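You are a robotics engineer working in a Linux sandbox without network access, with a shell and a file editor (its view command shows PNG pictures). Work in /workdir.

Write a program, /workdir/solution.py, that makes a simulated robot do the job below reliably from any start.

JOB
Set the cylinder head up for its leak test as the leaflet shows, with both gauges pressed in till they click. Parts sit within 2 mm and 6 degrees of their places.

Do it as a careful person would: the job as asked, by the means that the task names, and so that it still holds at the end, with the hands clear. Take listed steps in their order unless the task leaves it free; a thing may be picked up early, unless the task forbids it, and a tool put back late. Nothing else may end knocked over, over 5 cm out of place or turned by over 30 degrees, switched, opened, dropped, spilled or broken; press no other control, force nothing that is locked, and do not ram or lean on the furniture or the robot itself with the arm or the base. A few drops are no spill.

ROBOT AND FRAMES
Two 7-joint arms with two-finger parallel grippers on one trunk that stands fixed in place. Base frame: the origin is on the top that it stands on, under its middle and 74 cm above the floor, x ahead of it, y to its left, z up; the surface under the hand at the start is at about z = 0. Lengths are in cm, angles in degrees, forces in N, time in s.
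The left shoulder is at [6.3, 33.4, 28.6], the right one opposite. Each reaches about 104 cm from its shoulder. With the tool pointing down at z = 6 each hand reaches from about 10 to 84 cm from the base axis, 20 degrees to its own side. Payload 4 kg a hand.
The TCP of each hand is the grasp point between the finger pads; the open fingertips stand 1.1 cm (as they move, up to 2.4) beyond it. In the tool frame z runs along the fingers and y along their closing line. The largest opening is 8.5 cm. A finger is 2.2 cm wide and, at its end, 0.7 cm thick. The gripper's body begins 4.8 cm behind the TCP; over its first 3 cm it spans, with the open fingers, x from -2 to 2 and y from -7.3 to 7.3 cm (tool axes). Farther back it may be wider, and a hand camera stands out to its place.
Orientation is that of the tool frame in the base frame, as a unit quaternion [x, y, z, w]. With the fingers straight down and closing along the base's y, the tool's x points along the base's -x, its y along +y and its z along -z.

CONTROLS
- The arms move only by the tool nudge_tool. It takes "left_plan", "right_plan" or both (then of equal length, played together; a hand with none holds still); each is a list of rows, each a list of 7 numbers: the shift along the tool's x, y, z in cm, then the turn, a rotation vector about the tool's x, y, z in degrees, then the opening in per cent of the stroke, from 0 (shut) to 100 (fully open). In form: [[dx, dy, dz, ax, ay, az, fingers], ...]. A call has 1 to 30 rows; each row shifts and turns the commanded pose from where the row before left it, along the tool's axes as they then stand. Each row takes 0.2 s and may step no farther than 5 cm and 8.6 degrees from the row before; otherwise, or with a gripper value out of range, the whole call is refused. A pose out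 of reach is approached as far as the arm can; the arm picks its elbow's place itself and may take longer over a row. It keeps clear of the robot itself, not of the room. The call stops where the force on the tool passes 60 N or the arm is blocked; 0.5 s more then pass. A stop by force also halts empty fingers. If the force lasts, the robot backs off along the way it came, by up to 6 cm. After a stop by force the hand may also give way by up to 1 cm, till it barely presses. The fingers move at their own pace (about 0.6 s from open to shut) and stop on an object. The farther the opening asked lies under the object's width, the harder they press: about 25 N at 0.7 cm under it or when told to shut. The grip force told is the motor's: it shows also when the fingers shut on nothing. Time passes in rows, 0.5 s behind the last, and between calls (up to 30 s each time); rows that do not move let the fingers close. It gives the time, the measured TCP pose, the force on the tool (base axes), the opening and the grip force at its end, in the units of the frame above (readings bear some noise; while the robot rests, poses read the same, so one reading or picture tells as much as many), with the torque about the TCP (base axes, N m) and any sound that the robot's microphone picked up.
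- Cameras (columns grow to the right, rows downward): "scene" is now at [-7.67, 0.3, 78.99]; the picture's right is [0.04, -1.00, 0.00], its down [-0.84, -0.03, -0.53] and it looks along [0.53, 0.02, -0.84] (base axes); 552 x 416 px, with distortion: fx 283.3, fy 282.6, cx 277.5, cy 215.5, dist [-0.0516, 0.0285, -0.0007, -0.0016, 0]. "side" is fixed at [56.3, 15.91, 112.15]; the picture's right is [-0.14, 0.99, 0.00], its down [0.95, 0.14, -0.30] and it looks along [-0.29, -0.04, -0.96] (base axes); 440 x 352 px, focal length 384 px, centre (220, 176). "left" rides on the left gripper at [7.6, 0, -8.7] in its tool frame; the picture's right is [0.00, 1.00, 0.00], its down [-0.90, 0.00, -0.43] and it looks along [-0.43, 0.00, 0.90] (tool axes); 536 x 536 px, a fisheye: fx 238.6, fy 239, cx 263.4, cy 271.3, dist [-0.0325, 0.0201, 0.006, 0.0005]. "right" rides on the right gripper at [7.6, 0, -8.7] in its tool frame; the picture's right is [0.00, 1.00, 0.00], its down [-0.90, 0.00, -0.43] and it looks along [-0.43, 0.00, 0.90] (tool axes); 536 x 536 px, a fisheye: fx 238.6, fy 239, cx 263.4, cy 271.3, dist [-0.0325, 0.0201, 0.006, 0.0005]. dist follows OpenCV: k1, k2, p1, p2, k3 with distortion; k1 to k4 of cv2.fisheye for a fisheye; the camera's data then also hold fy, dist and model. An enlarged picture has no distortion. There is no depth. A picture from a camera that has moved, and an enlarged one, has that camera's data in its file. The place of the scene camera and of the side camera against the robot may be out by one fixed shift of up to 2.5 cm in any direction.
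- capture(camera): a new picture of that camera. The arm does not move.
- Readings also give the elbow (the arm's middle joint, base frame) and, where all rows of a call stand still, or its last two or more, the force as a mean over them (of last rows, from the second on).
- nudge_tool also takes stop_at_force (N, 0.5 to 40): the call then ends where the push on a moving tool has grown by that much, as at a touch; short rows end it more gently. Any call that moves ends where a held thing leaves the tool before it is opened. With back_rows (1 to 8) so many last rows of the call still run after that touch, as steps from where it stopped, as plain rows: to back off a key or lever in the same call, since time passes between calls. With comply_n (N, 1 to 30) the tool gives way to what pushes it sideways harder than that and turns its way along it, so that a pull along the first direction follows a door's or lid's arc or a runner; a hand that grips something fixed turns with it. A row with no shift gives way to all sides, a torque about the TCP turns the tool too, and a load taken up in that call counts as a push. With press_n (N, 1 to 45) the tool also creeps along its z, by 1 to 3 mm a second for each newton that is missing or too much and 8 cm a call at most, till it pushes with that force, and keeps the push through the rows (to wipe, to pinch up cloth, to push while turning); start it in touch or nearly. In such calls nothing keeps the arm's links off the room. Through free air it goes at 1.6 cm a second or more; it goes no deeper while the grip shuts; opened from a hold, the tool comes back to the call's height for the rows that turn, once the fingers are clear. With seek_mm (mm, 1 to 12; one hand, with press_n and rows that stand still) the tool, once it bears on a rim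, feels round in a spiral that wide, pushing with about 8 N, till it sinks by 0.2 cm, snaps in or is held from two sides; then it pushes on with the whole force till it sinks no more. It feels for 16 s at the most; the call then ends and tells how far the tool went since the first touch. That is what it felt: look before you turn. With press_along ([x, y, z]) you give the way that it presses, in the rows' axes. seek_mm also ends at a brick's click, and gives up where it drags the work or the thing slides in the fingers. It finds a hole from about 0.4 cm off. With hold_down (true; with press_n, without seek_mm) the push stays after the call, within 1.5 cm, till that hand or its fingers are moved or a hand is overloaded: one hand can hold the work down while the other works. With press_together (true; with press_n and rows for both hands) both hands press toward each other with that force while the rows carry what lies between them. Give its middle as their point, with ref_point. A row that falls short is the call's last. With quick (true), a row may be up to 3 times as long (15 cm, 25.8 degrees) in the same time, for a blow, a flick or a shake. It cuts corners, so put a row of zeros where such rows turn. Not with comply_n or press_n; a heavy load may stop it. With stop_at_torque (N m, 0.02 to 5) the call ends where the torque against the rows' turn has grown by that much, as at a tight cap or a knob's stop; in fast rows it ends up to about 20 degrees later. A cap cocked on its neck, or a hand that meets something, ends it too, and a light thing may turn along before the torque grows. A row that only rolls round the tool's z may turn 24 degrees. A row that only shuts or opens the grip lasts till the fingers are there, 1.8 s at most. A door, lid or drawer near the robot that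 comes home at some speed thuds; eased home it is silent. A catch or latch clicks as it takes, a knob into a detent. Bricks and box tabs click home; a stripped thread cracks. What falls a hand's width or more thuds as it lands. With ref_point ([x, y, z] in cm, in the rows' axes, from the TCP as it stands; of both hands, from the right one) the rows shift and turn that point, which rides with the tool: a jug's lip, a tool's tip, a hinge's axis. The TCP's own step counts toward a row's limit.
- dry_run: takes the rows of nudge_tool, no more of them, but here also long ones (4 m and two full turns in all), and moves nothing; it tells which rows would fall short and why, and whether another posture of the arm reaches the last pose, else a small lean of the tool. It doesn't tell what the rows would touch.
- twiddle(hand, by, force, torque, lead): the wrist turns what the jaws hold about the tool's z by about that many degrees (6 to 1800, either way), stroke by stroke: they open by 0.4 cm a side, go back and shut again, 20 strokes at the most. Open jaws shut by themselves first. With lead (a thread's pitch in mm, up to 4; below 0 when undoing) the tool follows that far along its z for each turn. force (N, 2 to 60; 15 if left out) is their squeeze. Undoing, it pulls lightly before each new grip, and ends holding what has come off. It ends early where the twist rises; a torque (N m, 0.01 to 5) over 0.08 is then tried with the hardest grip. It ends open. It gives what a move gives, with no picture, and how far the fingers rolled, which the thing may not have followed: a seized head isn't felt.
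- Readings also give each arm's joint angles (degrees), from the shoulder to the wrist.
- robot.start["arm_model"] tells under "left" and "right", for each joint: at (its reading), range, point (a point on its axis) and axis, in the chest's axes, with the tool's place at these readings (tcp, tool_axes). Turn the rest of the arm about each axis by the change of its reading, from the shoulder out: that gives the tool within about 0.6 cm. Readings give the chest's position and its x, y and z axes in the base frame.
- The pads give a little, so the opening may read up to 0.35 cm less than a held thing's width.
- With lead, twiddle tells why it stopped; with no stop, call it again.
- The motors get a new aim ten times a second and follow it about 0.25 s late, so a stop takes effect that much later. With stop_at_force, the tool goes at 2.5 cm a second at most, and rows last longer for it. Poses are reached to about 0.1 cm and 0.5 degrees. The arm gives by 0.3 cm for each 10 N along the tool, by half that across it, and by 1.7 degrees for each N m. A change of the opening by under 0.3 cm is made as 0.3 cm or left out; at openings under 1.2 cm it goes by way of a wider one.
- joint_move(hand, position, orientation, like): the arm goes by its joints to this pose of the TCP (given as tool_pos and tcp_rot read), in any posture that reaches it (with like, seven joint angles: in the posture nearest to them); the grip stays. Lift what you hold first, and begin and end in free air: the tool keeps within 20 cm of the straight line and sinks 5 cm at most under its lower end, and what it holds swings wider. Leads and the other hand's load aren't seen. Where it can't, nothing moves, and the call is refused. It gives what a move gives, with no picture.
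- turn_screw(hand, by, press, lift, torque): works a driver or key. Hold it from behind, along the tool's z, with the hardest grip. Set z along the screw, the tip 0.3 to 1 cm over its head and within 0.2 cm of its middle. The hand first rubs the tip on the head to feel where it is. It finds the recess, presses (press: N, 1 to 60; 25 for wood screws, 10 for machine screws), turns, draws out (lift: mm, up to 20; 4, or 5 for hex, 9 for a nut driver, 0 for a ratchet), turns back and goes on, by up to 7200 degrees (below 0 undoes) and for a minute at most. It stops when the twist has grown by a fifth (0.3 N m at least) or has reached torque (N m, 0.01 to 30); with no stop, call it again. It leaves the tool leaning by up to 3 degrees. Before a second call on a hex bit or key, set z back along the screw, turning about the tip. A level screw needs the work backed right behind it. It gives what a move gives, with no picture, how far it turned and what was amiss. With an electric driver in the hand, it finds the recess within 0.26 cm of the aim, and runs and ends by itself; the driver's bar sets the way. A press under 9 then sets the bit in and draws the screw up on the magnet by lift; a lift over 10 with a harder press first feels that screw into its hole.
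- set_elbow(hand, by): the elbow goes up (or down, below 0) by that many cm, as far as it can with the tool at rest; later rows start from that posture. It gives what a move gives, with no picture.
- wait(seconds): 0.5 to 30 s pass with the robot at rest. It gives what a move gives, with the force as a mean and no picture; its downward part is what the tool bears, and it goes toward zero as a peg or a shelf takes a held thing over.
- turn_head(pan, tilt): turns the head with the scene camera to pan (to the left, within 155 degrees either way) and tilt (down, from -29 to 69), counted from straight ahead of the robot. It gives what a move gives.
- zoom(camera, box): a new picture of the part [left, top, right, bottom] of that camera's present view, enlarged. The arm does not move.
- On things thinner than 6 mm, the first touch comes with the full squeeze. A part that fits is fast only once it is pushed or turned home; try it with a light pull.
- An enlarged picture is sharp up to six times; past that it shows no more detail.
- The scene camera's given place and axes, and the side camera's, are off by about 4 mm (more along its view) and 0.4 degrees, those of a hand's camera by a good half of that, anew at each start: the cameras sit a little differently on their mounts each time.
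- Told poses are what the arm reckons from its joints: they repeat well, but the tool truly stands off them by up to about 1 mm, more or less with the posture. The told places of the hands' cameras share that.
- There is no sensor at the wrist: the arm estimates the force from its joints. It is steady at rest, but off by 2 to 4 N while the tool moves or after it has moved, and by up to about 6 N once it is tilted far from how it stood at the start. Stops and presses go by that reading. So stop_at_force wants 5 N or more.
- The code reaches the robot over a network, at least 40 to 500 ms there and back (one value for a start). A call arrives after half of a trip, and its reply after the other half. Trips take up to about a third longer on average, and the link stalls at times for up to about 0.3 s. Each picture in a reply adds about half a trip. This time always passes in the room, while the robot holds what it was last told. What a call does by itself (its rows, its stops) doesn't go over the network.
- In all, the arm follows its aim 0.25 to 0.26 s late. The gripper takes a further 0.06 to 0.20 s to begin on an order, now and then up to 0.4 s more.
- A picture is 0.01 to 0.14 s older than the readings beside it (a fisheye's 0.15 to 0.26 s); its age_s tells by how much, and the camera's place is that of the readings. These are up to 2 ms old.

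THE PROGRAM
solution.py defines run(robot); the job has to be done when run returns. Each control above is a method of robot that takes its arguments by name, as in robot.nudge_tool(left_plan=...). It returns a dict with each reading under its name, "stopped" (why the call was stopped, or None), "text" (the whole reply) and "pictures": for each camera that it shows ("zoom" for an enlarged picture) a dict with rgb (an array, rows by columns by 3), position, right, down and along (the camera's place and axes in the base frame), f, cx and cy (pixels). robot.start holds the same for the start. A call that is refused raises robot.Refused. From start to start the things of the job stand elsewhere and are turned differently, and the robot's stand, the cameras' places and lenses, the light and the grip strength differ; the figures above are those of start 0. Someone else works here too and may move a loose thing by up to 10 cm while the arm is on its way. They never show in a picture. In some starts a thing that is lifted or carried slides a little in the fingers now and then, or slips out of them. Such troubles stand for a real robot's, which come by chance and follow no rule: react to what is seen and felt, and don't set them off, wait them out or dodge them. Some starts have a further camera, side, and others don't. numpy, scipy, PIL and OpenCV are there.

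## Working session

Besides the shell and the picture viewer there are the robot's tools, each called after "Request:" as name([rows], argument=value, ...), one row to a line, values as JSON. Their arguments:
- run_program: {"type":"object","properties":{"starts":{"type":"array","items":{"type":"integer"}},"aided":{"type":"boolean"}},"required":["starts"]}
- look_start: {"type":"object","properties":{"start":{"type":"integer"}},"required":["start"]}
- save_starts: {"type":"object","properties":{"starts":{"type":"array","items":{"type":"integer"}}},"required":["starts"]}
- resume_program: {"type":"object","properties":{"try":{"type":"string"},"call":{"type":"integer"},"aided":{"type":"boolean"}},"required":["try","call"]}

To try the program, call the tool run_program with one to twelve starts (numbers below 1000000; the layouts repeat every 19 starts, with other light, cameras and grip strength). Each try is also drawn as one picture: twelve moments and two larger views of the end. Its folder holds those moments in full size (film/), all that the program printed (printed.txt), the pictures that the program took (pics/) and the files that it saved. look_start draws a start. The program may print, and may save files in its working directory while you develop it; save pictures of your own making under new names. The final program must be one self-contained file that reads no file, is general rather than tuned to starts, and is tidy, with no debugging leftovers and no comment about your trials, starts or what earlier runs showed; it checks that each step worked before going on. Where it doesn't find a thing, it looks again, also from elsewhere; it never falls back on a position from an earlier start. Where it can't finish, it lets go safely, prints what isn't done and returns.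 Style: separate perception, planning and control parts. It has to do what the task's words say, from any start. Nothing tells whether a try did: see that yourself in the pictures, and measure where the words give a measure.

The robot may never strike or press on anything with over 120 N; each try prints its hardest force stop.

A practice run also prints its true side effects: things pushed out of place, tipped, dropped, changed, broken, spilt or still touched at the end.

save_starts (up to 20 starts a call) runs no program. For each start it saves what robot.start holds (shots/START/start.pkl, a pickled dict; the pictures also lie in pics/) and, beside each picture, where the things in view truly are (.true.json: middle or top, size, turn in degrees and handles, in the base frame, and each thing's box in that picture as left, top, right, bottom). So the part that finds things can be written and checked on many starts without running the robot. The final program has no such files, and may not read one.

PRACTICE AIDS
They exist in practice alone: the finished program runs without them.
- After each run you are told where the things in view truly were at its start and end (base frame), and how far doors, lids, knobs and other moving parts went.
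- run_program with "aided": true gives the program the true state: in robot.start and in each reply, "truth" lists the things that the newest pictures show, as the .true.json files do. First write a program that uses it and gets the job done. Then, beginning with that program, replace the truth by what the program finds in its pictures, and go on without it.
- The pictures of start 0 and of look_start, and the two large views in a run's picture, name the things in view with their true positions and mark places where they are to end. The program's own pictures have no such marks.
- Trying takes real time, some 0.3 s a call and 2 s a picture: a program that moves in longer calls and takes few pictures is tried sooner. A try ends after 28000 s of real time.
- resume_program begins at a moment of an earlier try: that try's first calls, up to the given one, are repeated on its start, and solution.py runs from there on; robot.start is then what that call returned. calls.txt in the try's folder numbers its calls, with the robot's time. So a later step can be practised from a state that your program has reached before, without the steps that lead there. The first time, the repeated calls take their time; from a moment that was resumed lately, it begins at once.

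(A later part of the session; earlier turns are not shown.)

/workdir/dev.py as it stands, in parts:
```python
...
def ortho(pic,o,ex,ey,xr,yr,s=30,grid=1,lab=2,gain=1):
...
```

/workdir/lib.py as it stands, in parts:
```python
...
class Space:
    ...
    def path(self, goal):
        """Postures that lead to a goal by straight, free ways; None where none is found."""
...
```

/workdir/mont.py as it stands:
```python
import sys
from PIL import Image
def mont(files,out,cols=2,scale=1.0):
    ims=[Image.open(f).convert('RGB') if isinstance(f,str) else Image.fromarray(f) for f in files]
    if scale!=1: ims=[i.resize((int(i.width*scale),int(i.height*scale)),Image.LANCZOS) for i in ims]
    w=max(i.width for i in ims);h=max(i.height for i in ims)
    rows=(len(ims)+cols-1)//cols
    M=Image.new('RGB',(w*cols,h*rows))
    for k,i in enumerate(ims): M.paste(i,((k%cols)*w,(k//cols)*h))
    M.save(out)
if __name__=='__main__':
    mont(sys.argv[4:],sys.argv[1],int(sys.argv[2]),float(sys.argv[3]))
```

View /workdir/tmp/a.png

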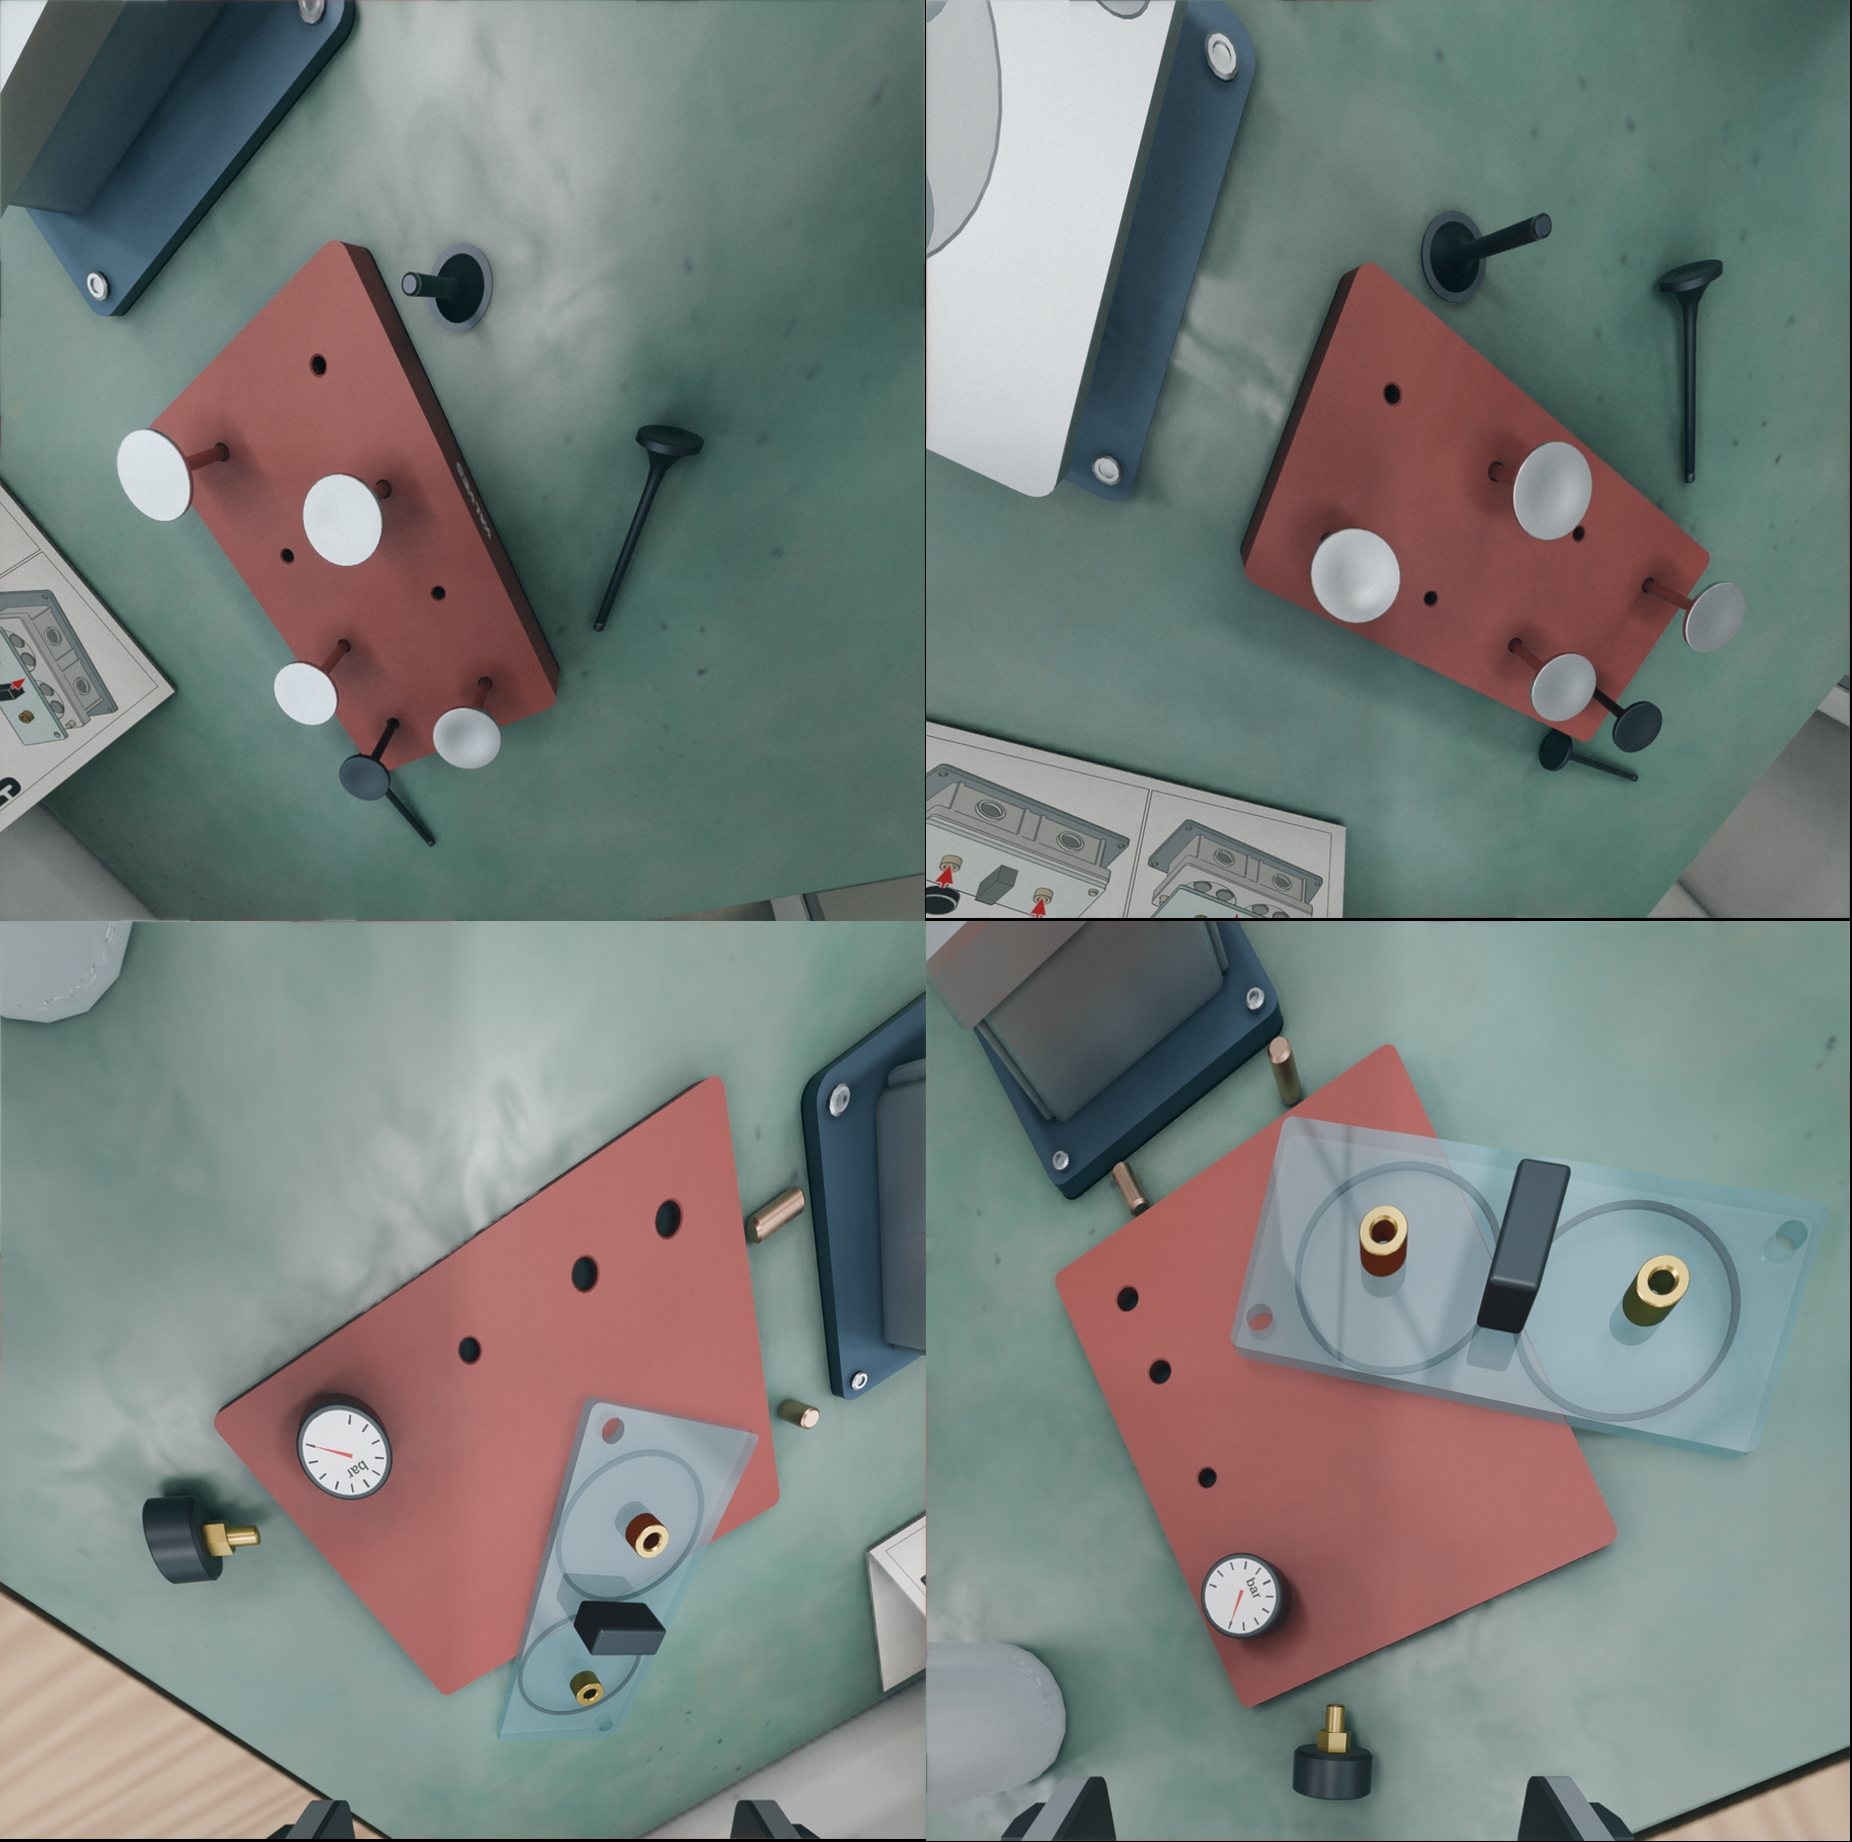

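Request:
run_program(starts=[0,1,2,3,4,5,6,7,8,9,10,11], aided=true)

```text
start 0: the program ran to its end; ended at 110 s after 78 calls; force stops 0; side effects: none; picture: runs/009_start0/film.png
truly, at the start (base frame, cm): intake valve middle [26.7, 40.7, 0.9], turned -180.0 degrees; intake valve middle [37.0, 36.6, 4.8], turned -90.0 degrees; intake valve middle [25.3, 32.0, 0.9], turned -135.0 degrees; intake valve middle [35.4, 21.7, 2.5], turned -110.0 degrees; exhaust valve middle [37.0, 41.8, 4.8], turned -90.0 degrees; exhaust valve middle [31.0, 36.6, 4.8], turned -90.0 degrees; exhaust valve middle [42.5, 33.4, 0.8], turned 175.0 degrees; exhaust valve middle [31.0, 26.2, 4.8], turned -90.0 degrees; deck dowel middle [29.1, -22.8, 1.7], turned -45.0 degrees; deck dowel middle [35.1, -11.7, 1.3], turned 124.0 degrees; test plate middle [47.0, -23.4, 3.6], turned -168.0 degrees; vacuum gauge middle [29.4, -29.4, 2.7], turned -87.0 degrees; vacuum gauge middle [25.2, -41.3, 2.3], turned -4.0 degrees; valve board middle [34.0, 34.0, 1.7], turned -90.0 degrees; test head middle [32.5, 5.0, 5.3], turned -90.0 degrees; leak test leaflet middle [60.3, 10.2, 13.3], turned -92.0 degrees
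truly, at the end (base frame, cm): intake valve middle [26.7, 40.7, 0.9], turned -180.0 degrees; intake valve middle [37.0, 36.6, 4.8], turned -90.0 degrees; intake valve middle [25.3, 32.0, 0.9], turned -135.0 degrees; intake valve middle [35.4, 21.7, 2.5], turned -110.0 degrees; exhaust valve middle [37.0, 41.8, 4.8], turned -90.0 degrees; exhaust valve middle [31.0, 36.6, 4.8], turned -90.0 degrees; exhaust valve middle [42.5, 33.4, 0.8], turned 175.0 degrees; exhaust valve middle [31.0, 26.2, 4.8], turned -90.0 degrees; deck dowel middle [29.1, -22.8, 1.7], turned -45.0 degrees; deck dowel middle [35.1, -11.7, 1.3], turned 124.0 degrees; test plate middle [47.0, -23.4, 3.6], turned -168.0 degrees; vacuum gauge middle [29.4, -29.4, 2.7], turned -87.0 degrees; vacuum gauge middle [25.2, -41.3, 2.3], turned -4.0 degrees; valve board middle [34.0, 34.0, 1.7], turned -90.0 degrees; gauge board middle [36.3, -28.0, 0.7], turned -87.0 degrees
swing failed
swing failed
swing failed
no look over
swing failed
swing failed
swing failed
no look overmid
total 69.90078210830688 [602, 376, 345, 378, 364, 730, 709, 709, 740, 715, 378, 348, 378, 364, 661, 655, 670, 668, 635]

start 1: the program crashed; ended at 22 s after 15 calls; force stops 1, the hardest at 60 N; side effects: side window is still touched; picture: runs/009_start1/film.png
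truly, at the start (base frame, cm): intake valve middle [23.0, 52.4, 4.8], turned -87.0 degrees; intake valve middle [29.2, 47.5, 4.8], turned -87.0 degrees; intake valve middle [23.5, 42.0, 4.8], turned -87.0 degrees; intake valve middle [33.9, 36.9, 2.6], turned 174.0 degrees; exhaust valve middle [28.9, 52.7, 4.8], turned -87.0 degrees; exhaust valve middle [23.2, 47.2, 4.8], turned -87.0 degrees; exhaust valve middle [29.5, 42.3, 4.8], turned -87.0 degrees; exhaust valve middle [18.1, 35.0, 4.4], turned 55.0 degrees; deck dowel middle [24.9, -1.6, 1.3], turned 161.0 degrees; deck dowel middle [28.0, -15.4, 1.7], turned -81.0 degrees; test plate middle [42.8, -29.1, 3.7], turned -82.0 degrees; vacuum gauge middle [29.0, -21.8, 2.7], turned -81.0 degrees; vacuum gauge middle [30.2, -29.2, 2.7], turned -81.0 degrees; test head middle [27.5, 15.0, 5.3], turned -90.0 degrees; leak test leaflet middle [56.3, 21.5, 13.3], turned -92.0 degrees; gauge board middle [35.8, -19.8, 0.7], turned -81.0 degrees
truly, at the end (base frame, cm): intake valve middle [23.0, 52.4, 4.8], turned -87.0 degrees; intake valve middle [29.2, 47.5, 4.8], turned -87.0 degrees; intake valve middle [23.5, 42.0, 4.8], turned -87.0 degrees; intake valve middle [33.9, 36.9, 2.6], turned 174.0 degrees; exhaust valve middle [28.9, 52.7, 4.8], turned -87.0 degrees; exhaust valve middle [23.2, 47.2, 4.8], turned -87.0 degrees; exhaust valve middle [29.5, 42.3, 4.8], turned -87.0 degrees; exhaust valve middle [18.1, 35.0, 4.4], turned 55.0 degrees; deck dowel middle [24.9, -1.6, 1.3], turned 161.0 degrees; deck dowel middle [28.0, -15.4, 1.7], turned -81.0 degrees; test plate middle [42.8, -29.1, 3.7], turned -82.0 degrees; vacuum gauge middle [29.0, -21.8, 2.7], turned -81.0 degrees; vacuum gauge middle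 [30.2, -29.2, 2.7], turned -81.0 degrees; gauge board middle [35.8, -19.8, 0.7], turned -81.0 degrees
Traceback (most recent call last):
  File "solution.py", line 30, in run
    look('left',[35,5,0],-Z,48,36,'overmid',0,2)
    ~~~~^^^^^^^^^^^^^^^^^^^^^^^^^^^^^^^^^^^^^^^^
  File "solution.py", line 17, in look
    if b.swing(h,space(h),tool,q): break
       ~~~~~~~^^^^^^^^^^^^^^^^^^^
  File "/workdir/lib.py", line 894, in swing
    raise Trouble(f"the {hand} arm was stopped: {reply['stopped']}")
lib.Trouble: the left arm was stopped: stopped (left hand): the force on the tool passed its limit at 60 N (the readings are from after the stop); the commanded pose is now the measured one

start 2: the program crashed; ended at 22 s after 15 calls; force stops 1, the hardest at 60 N; side effects: side window is still touched; picture: runs/009_start2/film.png
truly, at the start (base frame, cm): intake valve middle [22.9, 49.6, 3.4], turned 6.0 degrees; intake valve middle [30.6, 39.5, 4.8], turned -103.0 degrees; intake valve middle [23.6, 35.8, 4.8], turned -103.0 degrees; intake valve middle [28.2, 29.4, 4.8], turned -103.0 degrees; exhaust valve middle [31.2, 50.6, 0.8], turned -143.0 degrees; exhaust valve middle [24.8, 40.9, 4.8], turned -103.0 degrees; exhaust valve middle [29.4, 34.5, 4.8], turned -103.0 degrees; exhaust valve middle [22.4, 30.8, 4.8], turned -103.0 degrees; deck dowel middle [19.6, -36.4, 1.3], turned 30.0 degrees; deck dowel middle [43.2, -17.6, 1.3], turned -166.0 degrees; test plate middle [35.1, -19.7, 3.7], turned -89.0 degrees; vacuum gauge middle [24.1, -20.8, 2.7], turned -89.0 degrees; vacuum gauge middle [24.2, -28.3, 2.7], turned -89.0 degrees; test head middle [27.5, 10.0, 5.3], turned -90.0 degrees; gauge board middle [31.1, -19.7, 0.7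], turned -89.0 degrees; leak test leaflet middle [56.5, 20.2, 13.3], turned -89.0 degrees
truly, at the end (base frame, cm): intake valve middle [22.9, 49.6, 3.4], turned 6.0 degrees; intake valve middle [30.6, 39.5, 4.8], turned -103.0 degrees; intake valve middle [23.6, 35.8, 4.8], turned -103.0 degrees; intake valve middle [28.2, 29.4, 4.8], turned -103.0 degrees; exhaust valve middle [31.2, 50.6, 0.8], turned -143.0 degrees; exhaust valve middle [24.8, 40.9, 4.8], turned -103.0 degrees; exhaust valve middle [29.4, 34.5, 4.8], turned -103.0 degrees; exhaust valve middle [22.4, 30.8, 4.8], turned -103.0 degrees; deck dowel middle [19.6, -36.4, 1.3], turned 30.0 degrees; deck dowel middle [43.2, -17.6, 1.3], turned -166.0 degrees; test plate middle [35.1, -19.7, 3.7], turned -89.0 degrees; vacuum gauge middle [24.1, -20.8, 2.7], turned -89.0 degrees; vacuum gauge middle [24.2, -28.3, 2.7], turned -89.0 degrees; gauge board middle [31.1, -19.7, 0.7], turned -89.0 degrees
Traceback (most recent call last):
  File "solution.py", line 30, in run
    look('left',[35,5,0],-Z,48,36,'overmid',0,2)
    ~~~~^^^^^^^^^^^^^^^^^^^^^^^^^^^^^^^^^^^^^^^^
  File "solution.py", line 17, in look
    if b.swing(h,space(h),tool,q): break
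       ~~~~~~~^^^^^^^^^^^^^^^^^^^
  File "/workdir/lib.py", line 894, in swing
    raise Trouble(f"the {hand} arm was stopped: {reply['stopped']}")
lib.Trouble: the left arm was stopped: stopped (left hand): the force on the tool passed its limit at 60 N (the readings are from after the stop); the commanded pose is now the measured one

start 3: the program ran to its end; ended at 86 s after 88 calls; force stops 0; side effects: none; picture: runs/009_start3/film.png
truly, at the start (base frame, cm): intake valve middle [21.6, 44.7, 4.4], turned 168.0 degrees; intake valve middle [16.8, 25.9, 0.9], turned -4.0 degrees; intake valve middle [21.0, 31.4, 4.8], turned -90.0 degrees; intake valve middle [27.0, 26.2, 4.8], turned -90.0 degrees; exhaust valve middle [27.0, 41.8, 4.8], turned -90.0 degrees; exhaust valve middle [21.0, 36.6, 4.8], turned -90.0 degrees; exhaust valve middle [27.0, 31.4, 4.8], turned -90.0 degrees; exhaust valve middle [21.0, 26.2, 4.8], turned -90.0 degrees; deck dowel middle [19.7, -18.6, 1.7], turned -97.0 degrees; deck dowel middle [19.1, -23.1, 1.7], turned -97.0 degrees; test plate middle [29.8, -37.2, 3.7], turned 71.0 degrees; vacuum gauge middle [18.3, -29.5, 2.7], turned -97.0 degrees; vacuum gauge middle [17.4, -37.0, 2.7], turned -97.0 degrees; leak test leaflet middle [50.6, 9.6, 13.3], turned -85.0 degrees; test head middle [22.5, 5.0, 5.3], turned -90.0 degrees; valve board middle [24.0, 34.0, 1.7], turned -90.0 degrees
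truly, at the end (base frame, cm): intake valve middle [21.6, 44.7, 4.4], turned 168.0 degrees; intake valve middle [16.8, 25.9, 0.9], turned -4.0 degrees; intake valve middle [21.0, 31.4, 4.8], turned -90.0 degrees; intake valve middle [27.0, 26.2, 4.8], turned -90.0 degrees; exhaust valve middle [27.0, 41.8, 4.8], turned -90.0 degrees; exhaust valve middle [21.0, 36.6, 4.8], turned -90.0 degrees; exhaust valve middle [27.0, 31.4, 4.8], turned -90.0 degrees; exhaust valve middle [21.0, 26.2, 4.8], turned -90.0 degrees; deck dowel middle [19.7, -18.6, 1.7], turned -97.0 degrees; deck dowel middle [19.1, -23.1, 1.7], turned -97.0 degrees; test plate middle [29.8, -37.2, 3.7], turned 71.0 degrees; vacuum gauge middle [18.3, -29.5, 2.7], turned -97.0 degrees; vacuum gauge middle [17.4, -37.0, 2.7], turned -97.0 degrees; valve board middle [24.0, 34.0, 1.7], turned -90.0 degrees; gauge board middle [25.4, -29.4, 0.7], turned -97.0 degrees
total 79.7432861328125 [601, 601, 602, 378, 347, 376, 364, 729, 685, 711, 739, 710, 379, 347, 378, 366, 660, 650, 672, 684, 677]

start 4: the program ran to its end; ended at 96 s after 76 calls; force stops 0; side effects: none; picture: runs/009_start4/film.png
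truly, at the start (base frame, cm): intake valve middle [20.2, 35.3, 0.9], turned 179.0 degrees; intake valve middle [30.6, 31.4, 4.8], turned -95.0 degrees; intake valve middle [24.2, 26.7, 4.8], turned -95.0 degrees; intake valve middle [29.7, 21.0, 4.8], turned -95.0 degrees; exhaust valve middle [31.1, 36.5, 4.8], turned -95.0 degrees; exhaust valve middle [24.6, 31.9, 4.8], turned -95.0 degrees; exhaust valve middle [30.2, 26.2, 4.8], turned -95.0 degrees; exhaust valve middle [19.3, 19.9, 0.8], turned 27.0 degrees; deck dowel middle [21.9, -23.9, 1.7], turned -88.0 degrees; deck dowel middle [22.1, -28.4, 1.7], turned -88.0 degrees; test plate middle [41.2, -34.5, 3.5], turned 103.0 degrees; vacuum gauge middle [22.2, -34.9, 2.7], turned -88.0 degrees; vacuum gauge middle [22.4, -42.4, 2.7], turned -88.0 degrees; leak test leaflet middle [55.0, 7.4, 13.3], turned -94.0 degrees; valve board middle [27.4, 29.0, 1.7], turned -95.0 degrees; test head middle [27.5, 0.0, 5.3], turned -90.0 degrees
truly, at the end (base frame, cm): intake valve middle [20.2, 35.3, 0.9], turned 179.0 degrees; intake valve middle [30.6, 31.4, 4.8], turned -95.0 degrees; intake valve middle [24.2, 26.7, 4.8], turned -95.0 degrees; intake valve middle [29.7, 21.0, 4.8], turned -95.0 degrees; exhaust valve middle [31.1, 36.5, 4.8], turned -95.0 degrees; exhaust valve middle [24.6, 31.9, 4.8], turned -95.0 degrees; exhaust valve middle [30.2, 26.2, 4.8], turned -95.0 degrees; exhaust valve middle [19.3, 19.9, 0.8], turned 27.0 degrees; deck dowel middle [21.9, -23.9, 1.7], turned -88.0 degrees; deck dowel middle [22.1, -28.4, 1.7], turned -88.0 degrees; test plate middle [41.2, -34.5, 3.5], turned 103.0 degrees; vacuum gauge middle [22.2, -34.9, 2.7], turned -88.0 degrees; vacuum gauge middle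 [22.4, -42.4, 2.7], turned -88.0 degrees; gauge board middle [29.2, -33.7, 0.7], turned -88.0 degrees; valve board middle [27.4, 29.0, 1.7], turned -95.0 degrees
swing failed
swing failed
swing failed
no look over
swing failed
swing failed
swing failed
no look overmid
total 67.8248815536499 [609, 376, 348, 376, 364, 731, 644, 692, 742, 718, 378, 347, 376, 364, 665, 679, 683, 667, 638]

start 5: the program ran to its end; ended at 116 s after 92 calls; force stops 0; side effects: none; picture: runs/009_start5/film.png
truly, at the start (base frame, cm): intake valve middle [27.0, 47.4, 0.9], turned -50.0 degrees; intake valve middle [37.0, 36.6, 4.8], turned -90.0 degrees; intake valve middle [31.0, 31.4, 4.8], turned -90.0 degrees; intake valve middle [34.0, 23.3, 4.4], turned -100.0 degrees; exhaust valve middle [39.3, 52.1, 0.8], turned -143.0 degrees; exhaust valve middle [26.2, 38.9, 0.8], turned -163.0 degrees; exhaust valve middle [37.0, 31.4, 4.8], turned -90.0 degrees; exhaust valve middle [14.5, 22.3, 0.8], turned -100.0 degrees; deck dowel middle [31.0, -11.6, 1.3], turned -144.0 degrees; deck dowel middle [29.5, -21.0, 1.7], turned -90.0 degrees; test plate middle [48.0, -28.2, 3.6], turned -48.0 degrees; vacuum gauge middle [29.5, -27.5, 2.7], turned -90.0 degrees; vacuum gauge middle [24.7, -39.6, 2.3], turned 118.0 degrees; valve board middle [34.0, 34.0, 1.7], turned -90.0 degrees; leak test leaflet middle [61.4, 13.7, 13.3], turned -87.0 degrees; test head middle [32.5, 5.0, 5.3], turned -90.0 degrees
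truly, at the end (base frame, cm): intake valve middle [27.0, 47.4, 0.9], turned -50.0 degrees; intake valve middle [37.0, 36.6, 4.8], turned -90.0 degrees; intake valve middle [31.0, 31.4, 4.8], turned -90.0 degrees; intake valve middle [34.0, 23.3, 4.4], turned -100.0 degrees; exhaust valve middle [39.3, 52.1, 0.8], turned -143.0 degrees; exhaust valve middle [26.2, 38.9, 0.8], turned -163.0 degrees; exhaust valve middle [37.0, 31.4, 4.8], turned -90.0 degrees; exhaust valve middle [14.5, 22.3, 0.8], turned -100.0 degrees; deck dowel middle [31.0, -11.6, 1.3], turned -144.0 degrees; deck dowel middle [29.5, -21.0, 1.7], turned -90.0 degrees; test plate middle [48.0, -28.2, 3.6], turned -48.0 degrees; vacuum gauge middle [29.5, -27.5, 2.7], turned -90.0 degrees; vacuum gauge middle [24.7, -39.6, 2.3], turned 118.0 degrees; valve board middle [34.0, 34.0, 1.7], turned -90.0 degrees; gauge board middle [36.5, -26.5, 0.7], turned -90.0 degrees
total 88.05877351760864 [603, 605, 603, 376, 345, 376, 364, 732, 669, 690, 742, 717, 378, 345, 379, 366, 662, 654, 674, 666, 636]

start 6: the program crashed; ended at 20 s after 15 calls; force stops 1, the hardest at 60 N; side effects: side window is still touched; picture: runs/009_start6/film.png
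truly, at the start (base frame, cm): intake valve middle [27.2, 49.2, 4.8], turned -101.0 degrees; intake valve middle [37.3, 43.8, 2.5], turned -73.0 degrees; intake valve middle [25.2, 39.0, 4.8], turned -101.0 degrees; intake valve middle [30.6, 28.8, 3.1], turned -16.0 degrees; exhaust valve middle [37.3, 49.3, 0.8], turned -158.0 degrees; exhaust valve middle [26.2, 44.1, 4.8], turned -101.0 degrees; exhaust valve middle [34.3, 37.4, 4.4], turned 29.0 degrees; exhaust valve middle [24.2, 33.8, 4.8], turned -101.0 degrees; deck dowel middle [32.1, -36.3, 1.3], turned -93.0 degrees; deck dowel middle [34.8, -6.5, 1.3], turned -177.0 degrees; test plate middle [35.5, -21.5, 3.7], turned -90.0 degrees; vacuum gauge middle [24.5, -22.5, 2.7], turned -90.0 degrees; vacuum gauge middle [19.9, -33.5, 2.3], turned -127.0 degrees; test head middle [27.5, 10.0, 5.3], turned -90.0 degrees; leak test leaflet middle [55.5, 20.5, 13.3], turned -85.0 degrees; valve board middle [28.6, 40.9, 1.7], turned -101.0 degrees
truly, at the end (base frame, cm): intake valve middle [27.2, 49.2, 4.8], turned -101.0 degrees; intake valve middle [37.3, 43.8, 2.5], turned -73.0 degrees; intake valve middle [25.2, 39.0, 4.8], turned -101.0 degrees; intake valve middle [30.6, 28.8, 3.1], turned -16.0 degrees; exhaust valve middle [37.3, 49.3, 0.8], turned -158.0 degrees; exhaust valve middle [26.2, 44.1, 4.8], turned -101.0 degrees; exhaust valve middle [34.3, 37.4, 4.4], turned 29.0 degrees; exhaust valve middle [24.2, 33.8, 4.8], turned -101.0 degrees; deck dowel middle [32.1, -36.3, 1.3], turned -93.0 degrees; deck dowel middle [34.8, -6.5, 1.3], turned -177.0 degrees; test plate middle [35.5, -21.5, 3.7], turned -90.0 degrees; vacuum gauge middle [24.5, -22.5, 2.7], turned -90.0 degrees; vacuum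 gauge middle [19.9, -33.5, 2.3], turned -127.0 degrees; gauge board middle [31.5, -21.5, 0.7], turned -90.0 degrees
Traceback (most recent call last):
  File "solution.py", line 30, in run
    look('left',[35,5,0],-Z,48,36,'overmid',0,2)
    ~~~~^^^^^^^^^^^^^^^^^^^^^^^^^^^^^^^^^^^^^^^^
  File "solution.py", line 17, in look
    if b.swing(h,space(h),tool,q): break
       ~~~~~~~^^^^^^^^^^^^^^^^^^^
  File "/workdir/lib.py", line 894, in swing
    raise Trouble(f"the {hand} arm was stopped: {reply['stopped']}")
lib.Trouble: the left arm was stopped: stopped (left hand): the force on the tool passed its limit at 60 N (the readings are from after the stop); the commanded pose is now the measured one

start 7: the program ran to its end; ended at 117 s after 88 calls; force stops 0; side effects: none; picture: runs/009_start7/film.png
truly, at the start (base frame, cm): intake valve middle [30.0, 38.3, 3.4], turned -123.0 degrees; intake valve middle [34.6, 29.2, 4.8], turned -96.0 degrees; intake valve middle [28.1, 24.6, 4.8], turned -96.0 degrees; intake valve middle [33.5, 18.8, 4.8], turned -96.0 degrees; exhaust valve middle [34.3, 40.5, 0.8], turned 37.0 degrees; exhaust valve middle [28.6, 29.8, 4.8], turned -96.0 degrees; exhaust valve middle [34.0, 24.0, 4.8], turned -96.0 degrees; exhaust valve middle [27.6, 19.4, 4.8], turned -96.0 degrees; deck dowel middle [23.0, -19.7, 1.7], turned -90.0 degrees; deck dowel middle [22.9, -24.2, 1.7], turned -90.0 degrees; test plate middle [42.2, -32.9, 3.4], turned 85.0 degrees; vacuum gauge middle [22.9, -30.7, 2.7], turned -90.0 degrees; vacuum gauge middle [23.2, -44.6, 2.3], turned -14.0 degrees; leak test leaflet middle [55.6, 5.5, 13.3], turned -88.0 degrees; valve board middle [31.3, 26.9, 1.7], turned -96.0 degrees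; test head middle [27.5, 0.0, 5.3], turned -90.0 degrees
truly, at the end (base frame, cm): intake valve middle [30.0, 38.3, 3.4], turned -123.0 degrees; intake valve middle [34.6, 29.2, 4.8], turned -96.0 degrees; intake valve middle [28.1, 24.6, 4.8], turned -96.0 degrees; intake valve middle [33.5, 18.8, 4.8], turned -96.0 degrees; exhaust valve middle [34.3, 40.5, 0.8], turned 37.0 degrees; exhaust valve middle [28.6, 29.8, 4.8], turned -96.0 degrees; exhaust valve middle [34.0, 24.0, 4.8], turned -96.0 degrees; exhaust valve middle [27.6, 19.4, 4.8], turned -96.0 degrees; deck dowel middle [23.0, -19.7, 1.7], turned -90.0 degrees; deck dowel middle [22.9, -24.2, 1.7], turned -90.0 degrees; test plate middle [42.2, -32.9, 3.4], turned 85.0 degrees; vacuum gauge middle [22.9, -30.7, 2.7], turned -90.0 degrees; vacuum gauge middle [23.2, -44.6, 2.3], turned -14.0 degrees; gauge board middle [29.9, -29.7, 0.7], turned -90.0 degrees; valve board middle [31.3, 26.9, 1.7], turned -96.0 degrees
total 86.41929507255554 [603, 605, 608, 376, 346, 376, 364, 732, 646, 689, 691, 713, 378, 347, 378, 364, 667, 654, 672, 687, 679]

start 8: the program ran to its end; ended at 90 s after 87 calls; force stops 0; side effects: none; picture: runs/009_start8/film.png
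truly, at the start (base frame, cm): intake valve middle [27.2, 37.9, 4.8], turned -94.0 degrees; intake valve middle [32.9, 32.3, 4.8], turned -94.0 degrees; intake valve middle [26.6, 27.5, 4.8], turned -94.0 degrees; intake valve middle [32.3, 21.9, 4.8], turned -94.0 degrees; exhaust valve middle [33.2, 37.5, 4.8], turned -94.0 degrees; exhaust valve middle [26.9, 32.7, 4.8], turned -94.0 degrees; exhaust valve middle [32.6, 27.1, 4.8], turned -94.0 degrees; exhaust valve middle [26.3, 22.3, 4.8], turned -94.0 degrees; deck dowel middle [23.3, -22.1, 1.7], turned -89.0 degrees; deck dowel middle [23.3, -26.6, 1.7], turned -89.0 degrees; test plate middle [38.9, -33.7, 3.7], turned -60.0 degrees; vacuum gauge middle [23.4, -33.1, 2.7], turned -89.0 degrees; vacuum gauge middle [20.9, -46.3, 2.3], turned -19.0 degrees; leak test leaflet middle [56.4, 4.3, 13.3], turned -89.0 degrees; test head middle [27.5, 0.0, 5.3], turned -90.0 degrees; valve board middle [29.8, 29.9, 1.7], turned -94.0 degrees
truly, at the end (base frame, cm): intake valve middle [27.2, 37.9, 4.8], turned -94.0 degrees; intake valve middle [32.9, 32.3, 4.8], turned -94.0 degrees; intake valve middle [26.6, 27.5, 4.8], turned -94.0 degrees; intake valve middle [32.3, 21.9, 4.8], turned -94.0 degrees; exhaust valve middle [33.2, 37.5, 4.8], turned -94.0 degrees; exhaust valve middle [26.9, 32.7, 4.8], turned -94.0 degrees; exhaust valve middle [32.6, 27.1, 4.8], turned -94.0 degrees; exhaust valve middle [26.3, 22.3, 4.8], turned -94.0 degrees; deck dowel middle [23.3, -22.1, 1.7], turned -89.0 degrees; deck dowel middle [23.3, -26.6, 1.7], turned -89.0 degrees; test plate middle [38.9, -33.7, 3.7], turned -60.0 degrees; vacuum gauge middle [23.4, -33.1, 2.7], turned -89.0 degrees; vacuum gauge middle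 [20.9, -46.3, 2.3], turned -19.0 degrees; valve board middle [29.8, 29.9, 1.7], turned -94.0 degrees; gauge board middle [30.4, -32.0, 0.7], turned -89.0 degrees
total 79.22481346130371 [604, 606, 604, 378, 347, 376, 364, 732, 640, 690, 691, 740, 376, 345, 378, 364, 662, 653, 671, 684, 673]

start 9: the program ran to its end; ended at 91 s after 87 calls; force stops 0; side effects: none; picture: runs/009_start9/film.png
truly, at the start (base frame, cm): intake valve middle [24.4, 38.5, 4.8], turned -86.0 degrees; intake valve middle [30.7, 33.7, 4.8], turned -86.0 degrees; intake valve middle [25.0, 28.2, 4.8], turned -86.0 degrees; intake valve middle [21.2, 22.9, 0.9], turned 1.0 degrees; exhaust valve middle [34.0, 40.6, 0.8], turned 14.0 degrees; exhaust valve middle [24.7, 33.3, 4.8], turned -86.0 degrees; exhaust valve middle [31.4, 17.0, 0.8], turned -96.0 degrees; exhaust valve middle [38.1, 20.3, 0.8], turned 170.0 degrees; deck dowel middle [23.4, -23.6, 1.7], turned -95.0 degrees; deck dowel middle [23.0, -28.1, 1.7], turned -95.0 degrees; test plate middle [39.7, -37.4, 3.7], turned -146.0 degrees; vacuum gauge middle [22.5, -34.5, 2.7], turned -95.0 degrees; vacuum gauge middle [21.8, -42.0, 2.7], turned -95.0 degrees; test head middle [27.5, 0.0, 5.3], turned -90.0 degrees; leak test leaflet middle [55.7, 4.3, 13.3], turned -87.0 degrees; valve board middle [27.9, 30.9, 1.7], turned -86.0 degrees
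truly, at the end (base frame, cm): intake valve middle [24.4, 38.5, 4.8], turned -86.0 degrees; intake valve middle [30.7, 33.7, 4.8], turned -86.0 degrees; intake valve middle [25.0, 28.2, 4.8], turned -86.0 degrees; intake valve middle [21.2, 22.9, 0.9], turned 1.0 degrees; exhaust valve middle [34.0, 40.6, 0.8], turned 14.0 degrees; exhaust valve middle [24.7, 33.3, 4.8], turned -86.0 degrees; exhaust valve middle [31.4, 17.0, 0.8], turned -96.0 degrees; exhaust valve middle [38.1, 20.3, 0.8], turned 170.0 degrees; deck dowel middle [23.4, -23.6, 1.7], turned -95.0 degrees; deck dowel middle [23.0, -28.1, 1.7], turned -95.0 degrees; test plate middle [39.7, -37.4, 3.7], turned -146.0 degrees; vacuum gauge middle [22.5, -34.5, 2.7], turned -95.0 degrees; vacuum gauge middle [21.8, -42.0, 2.7], turned -95.0 degrees; gauge board middle [29.5, -34.1, 0.7], turned -95.0 degrees; valve board middle [27.9, 30.9, 1.7], turned -86.0 degrees
total 80.99827790260315 [605, 602, 608, 376, 345, 376, 364, 724, 690, 686, 740, 718, 378, 348, 378, 364, 663, 656, 672, 685, 673]

start 10: the program ran to its end; ended at 108 s after 87 calls; force stops 0; side effects: none; picture: runs/009_start10/film.png
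truly, at the start (base frame, cm): intake valve middle [30.5, 39.7, 4.4], turned 44.0 degrees; intake valve middle [32.0, 31.6, 4.8], turned -90.0 degrees; intake valve middle [26.0, 26.4, 4.8], turned -90.0 degrees; intake valve middle [32.0, 21.2, 4.8], turned -90.0 degrees; exhaust valve middle [21.9, 35.5, 0.8], turned -172.0 degrees; exhaust valve middle [26.0, 31.6, 4.8], turned -90.0 degrees; exhaust valve middle [36.7, 28.8, 2.5], turned -135.0 degrees; exhaust valve middle [27.2, 17.7, 3.4], turned -19.0 degrees; deck dowel middle [25.3, -46.0, 1.3], turned -84.0 degrees; deck dowel middle [24.0, -16.8, 1.3], turned -147.0 degrees; test plate middle [35.5, -31.5, 3.7], turned -90.0 degrees; vacuum gauge middle [24.5, -32.5, 2.7], turned -90.0 degrees; vacuum gauge middle [24.5, -40.0, 2.7], turned -90.0 degrees; test head middle [27.5, 0.0, 5.3], turned -90.0 degrees; valve board middle [29.0, 29.0, 1.7], turned -90.0 degrees; leak test leaflet middle [55.2, 5.9, 13.3], turned -89.0 degrees
truly, at the end (base frame, cm): intake valve middle [30.5, 39.7, 4.4], turned 44.0 degrees; intake valve middle [32.0, 31.6, 4.8], turned -90.0 degrees; intake valve middle [26.0, 26.4, 4.8], turned -90.0 degrees; intake valve middle [32.0, 21.2, 4.8], turned -90.0 degrees; exhaust valve middle [21.9, 35.5, 0.8], turned -172.0 degrees; exhaust valve middle [26.0, 31.6, 4.8], turned -90.0 degrees; exhaust valve middle [36.7, 28.8, 2.5], turned -135.0 degrees; exhaust valve middle [27.2, 17.7, 3.4], turned -19.0 degrees; deck dowel middle [25.3, -46.0, 1.3], turned -84.0 degrees; deck dowel middle [24.0, -16.8, 1.3], turned -147.0 degrees; test plate middle [35.5, -31.5, 3.7], turned -90.0 degrees; vacuum gauge middle [24.5, -32.5, 2.7], turned -90.0 degrees; vacuum gauge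 middle [24.5, -40.0, 2.7], turned -90.0 degrees; gauge board middle [31.5, -31.5, 0.7], turned -90.0 degrees; valve board middle [29.0, 29.0, 1.7], turned -90.0 degrees
total 82.50509119033813 [604, 600, 606, 376, 348, 378, 364, 730, 640, 685, 740, 721, 376, 347, 378, 364, 661, 653, 683, 634, 590]

start 11: the program crashed; ended at 15 s after 8 calls; force stops 0; side effects: none; picture: runs/009_start11/film.png
truly, at the start (base frame, cm): intake valve middle [21.0, 41.8, 4.8], turned -90.0 degrees; intake valve middle [27.0, 36.6, 4.8], turned -90.0 degrees; intake valve middle [15.7, 28.9, 0.9], turned 26.0 degrees; intake valve middle [31.8, 26.8, 2.6], turned -141.0 degrees; exhaust valve middle [27.0, 41.8, 4.8], turned -90.0 degrees; exhaust valve middle [21.0, 36.6, 4.8], turned -90.0 degrees; exhaust valve middle [27.0, 31.4, 4.8], turned -90.0 degrees; exhaust valve middle [15.0, 32.1, 2.1], turned 140.0 degrees; deck dowel middle [18.4, -17.4, 1.7], turned -92.0 degrees; deck dowel middle [25.6, -11.6, 1.3], turned 55.0 degrees; test plate middle [32.4, -37.7, 3.7], turned -62.0 degrees; vacuum gauge middle [17.9, -28.3, 2.7], turned -92.0 degrees; vacuum gauge middle [16.2, -41.4, 2.3], turned 136.0 degrees; test head middle [22.5, 5.0, 5.3], turned -90.0 degrees; leak test leaflet middle [50.7, 16.8, 13.3], turned -91.0 degrees; gauge board middle [25.0, -27.6, 0.7], turned -92.0 degrees
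truly, at the end (base frame, cm): intake valve middle [21.0, 41.8, 4.8], turned -90.0 degrees; intake valve middle [27.0, 36.6, 4.8], turned -90.0 degrees; intake valve middle [15.7, 28.9, 0.9], turned 26.0 degrees; intake valve middle [31.8, 26.8, 2.6], turned -141.0 degrees; exhaust valve middle [27.0, 41.8, 4.8], turned -90.0 degrees; exhaust valve middle [21.0, 36.6, 4.8], turned -90.0 degrees; exhaust valve middle [27.0, 31.4, 4.8], turned -90.0 degrees; exhaust valve middle [15.0, 32.1, 2.1], turned 140.0 degrees; deck dowel middle [18.4, -17.4, 1.7], turned -92.0 degrees; deck dowel middle [25.6, -11.6, 1.3], turned 55.0 degrees; test plate middle [32.4, -37.7, 3.7], turned -62.0 degrees; vacuum gauge middle [17.9, -28.3, 2.7], turned -92.0 degrees; vacuum gauge middle [16.2, -41.4, 2.3], turned 136.0 degrees; gauge board middle [25.0, -27.6, 0.7], turned -92.0 degrees
swing failed
swing failed
swing failed
no look over
swing failed
swing failed
swing failed
no look overmid
Traceback (most recent call last):
  File "solution.py", line 35, in run
    look(h,H,way,23,14,'head',roll)
    ~~~~^^^^^^^^^^^^^^^^^^^^^^^^^^^
  File "solution.py", line 17, in look
    if b.swing(h,space(h),tool,q): break
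       ~~~~~~~^^^^^^^^^^^^^^^^^^^
  File "/workdir/lib.py", line 894, in swing
    raise Trouble(f"the {hand} arm was stopped: {reply['stopped']}")
lib.Trouble: the left arm was stopped: stopped (left hand): the arm was blocked; the commanded pose is now the measured one
```

View /workdir/runs/009_start1/film.png

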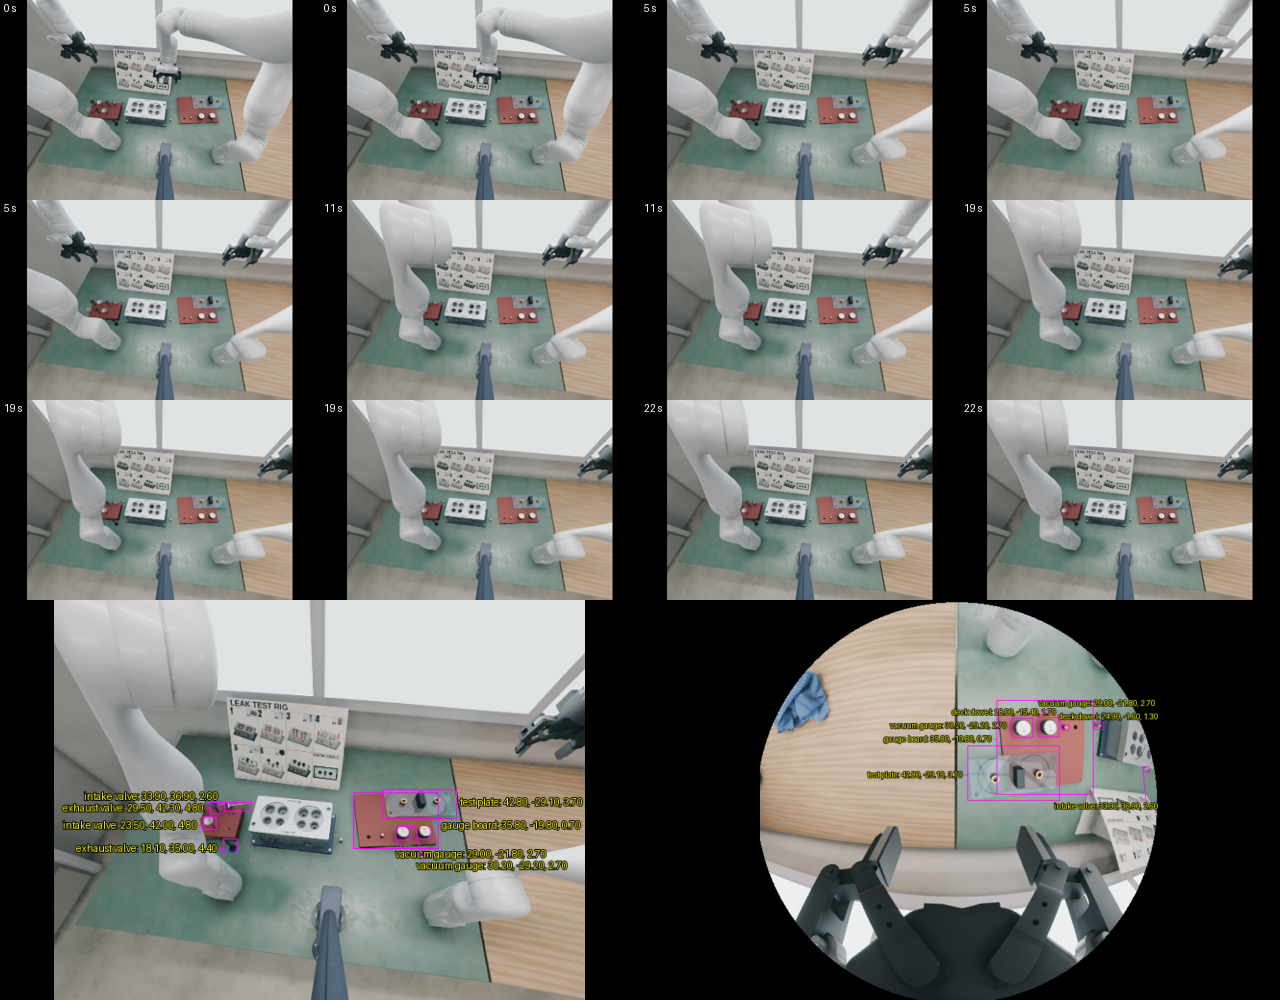

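```bash
cd /workdir && cat runs/009_start1/calls.txt; ls runs/009_start1 runs/009_start1/film runs/009_start1/pics | head -70; cat runs/009_start11/calls.txt
```

```text
1 4.4 s joint_move
2 4.6 s zoom
3 5.0 s zoom
4 5.3 s zoom
5 5.6 s zoom
6 6.2 s capture
7 10.9 s joint_move
8 11.1 s zoom
9 11.5 s zoom
10 11.8 s zoom
11 12.1 s zoom
12 12.6 s capture
13 14.8 s joint_move
14 19.0 s joint_move
15 21.6 s joint_move
runs/009_start1:
calls.txt
film
film.png
pics
printed.txt
solution.py

runs/009_start1/film:
00_0s.png
01_0s.png
02_5s.png
03_5s.png
04_5s.png
05_11s.png
06_11s.png
07_19s.png
08_19s.png
09_19s.png
10_22s.png
11_22s.png

runs/009_start1/pics:
000_left.json
000_left.png
000_right.json
000_right.png
000_scene.json
000_scene.png
000_side.json
000_side.png
002_zoom.json
002_zoom.png
003_zoom.json
003_zoom.png
004_zoom.json
004_zoom.png
006_zoom.json
006_zoom.png
007_right.json
007_right.png
010_zoom.json
010_zoom.png
011_zoom.json
011_zoom.png
012_zoom.json
012_zoom.png
013_zoom.json
013_zoom.png
014_left.json
014_left.png
1 4.6 s joint_move
2 5.0 s zoom
3 5.5 s zoom
4 6.0 s zoom
5 6.5 s zoom
6 7.1 s capture
7 9.6 s joint_move
8 14.6 s joint_move
```

```bash
cd /workdir && cat > tmp/wall.py <<'E'
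import pickle,sys,numpy as np,cv2,json
sys.path.insert(0,'/workdir')
from dev import *
from mont import mont
ims=[]
for s in (12,1,0):
    d=pickle.load(open(f'shots/{s}/start.pkl','rb')); p=d['pictures']['scene']
    im=ortho(p,[0,0,0],[0,-1,0],[-1,0,0],(-110,110),(-110,30),s=3.5,grid=10,lab=10); ims.append(im)
    if s==12: print(d['arm_model']['left']['range'])
mont(ims,'tmp/a.png',2)
mont(['runs/009_start11/film/11_15s.png'] if 0 else sorted(__import__('glob').glob('runs/009_start11/film/*'))[-1:]+['shots/12/pics/000_left.png','shots/12/pics/000_scene.png'],'tmp/b.png',3)
E
python3 tmp/wall.py
```

```text
[[-175.0, 175.0], [-126.0, 126.0], [-175.0, 175.0], [2.0, 145.0], [-175.0, 175.0], [-117.0, 117.0], [-175.0, 175.0]]
```

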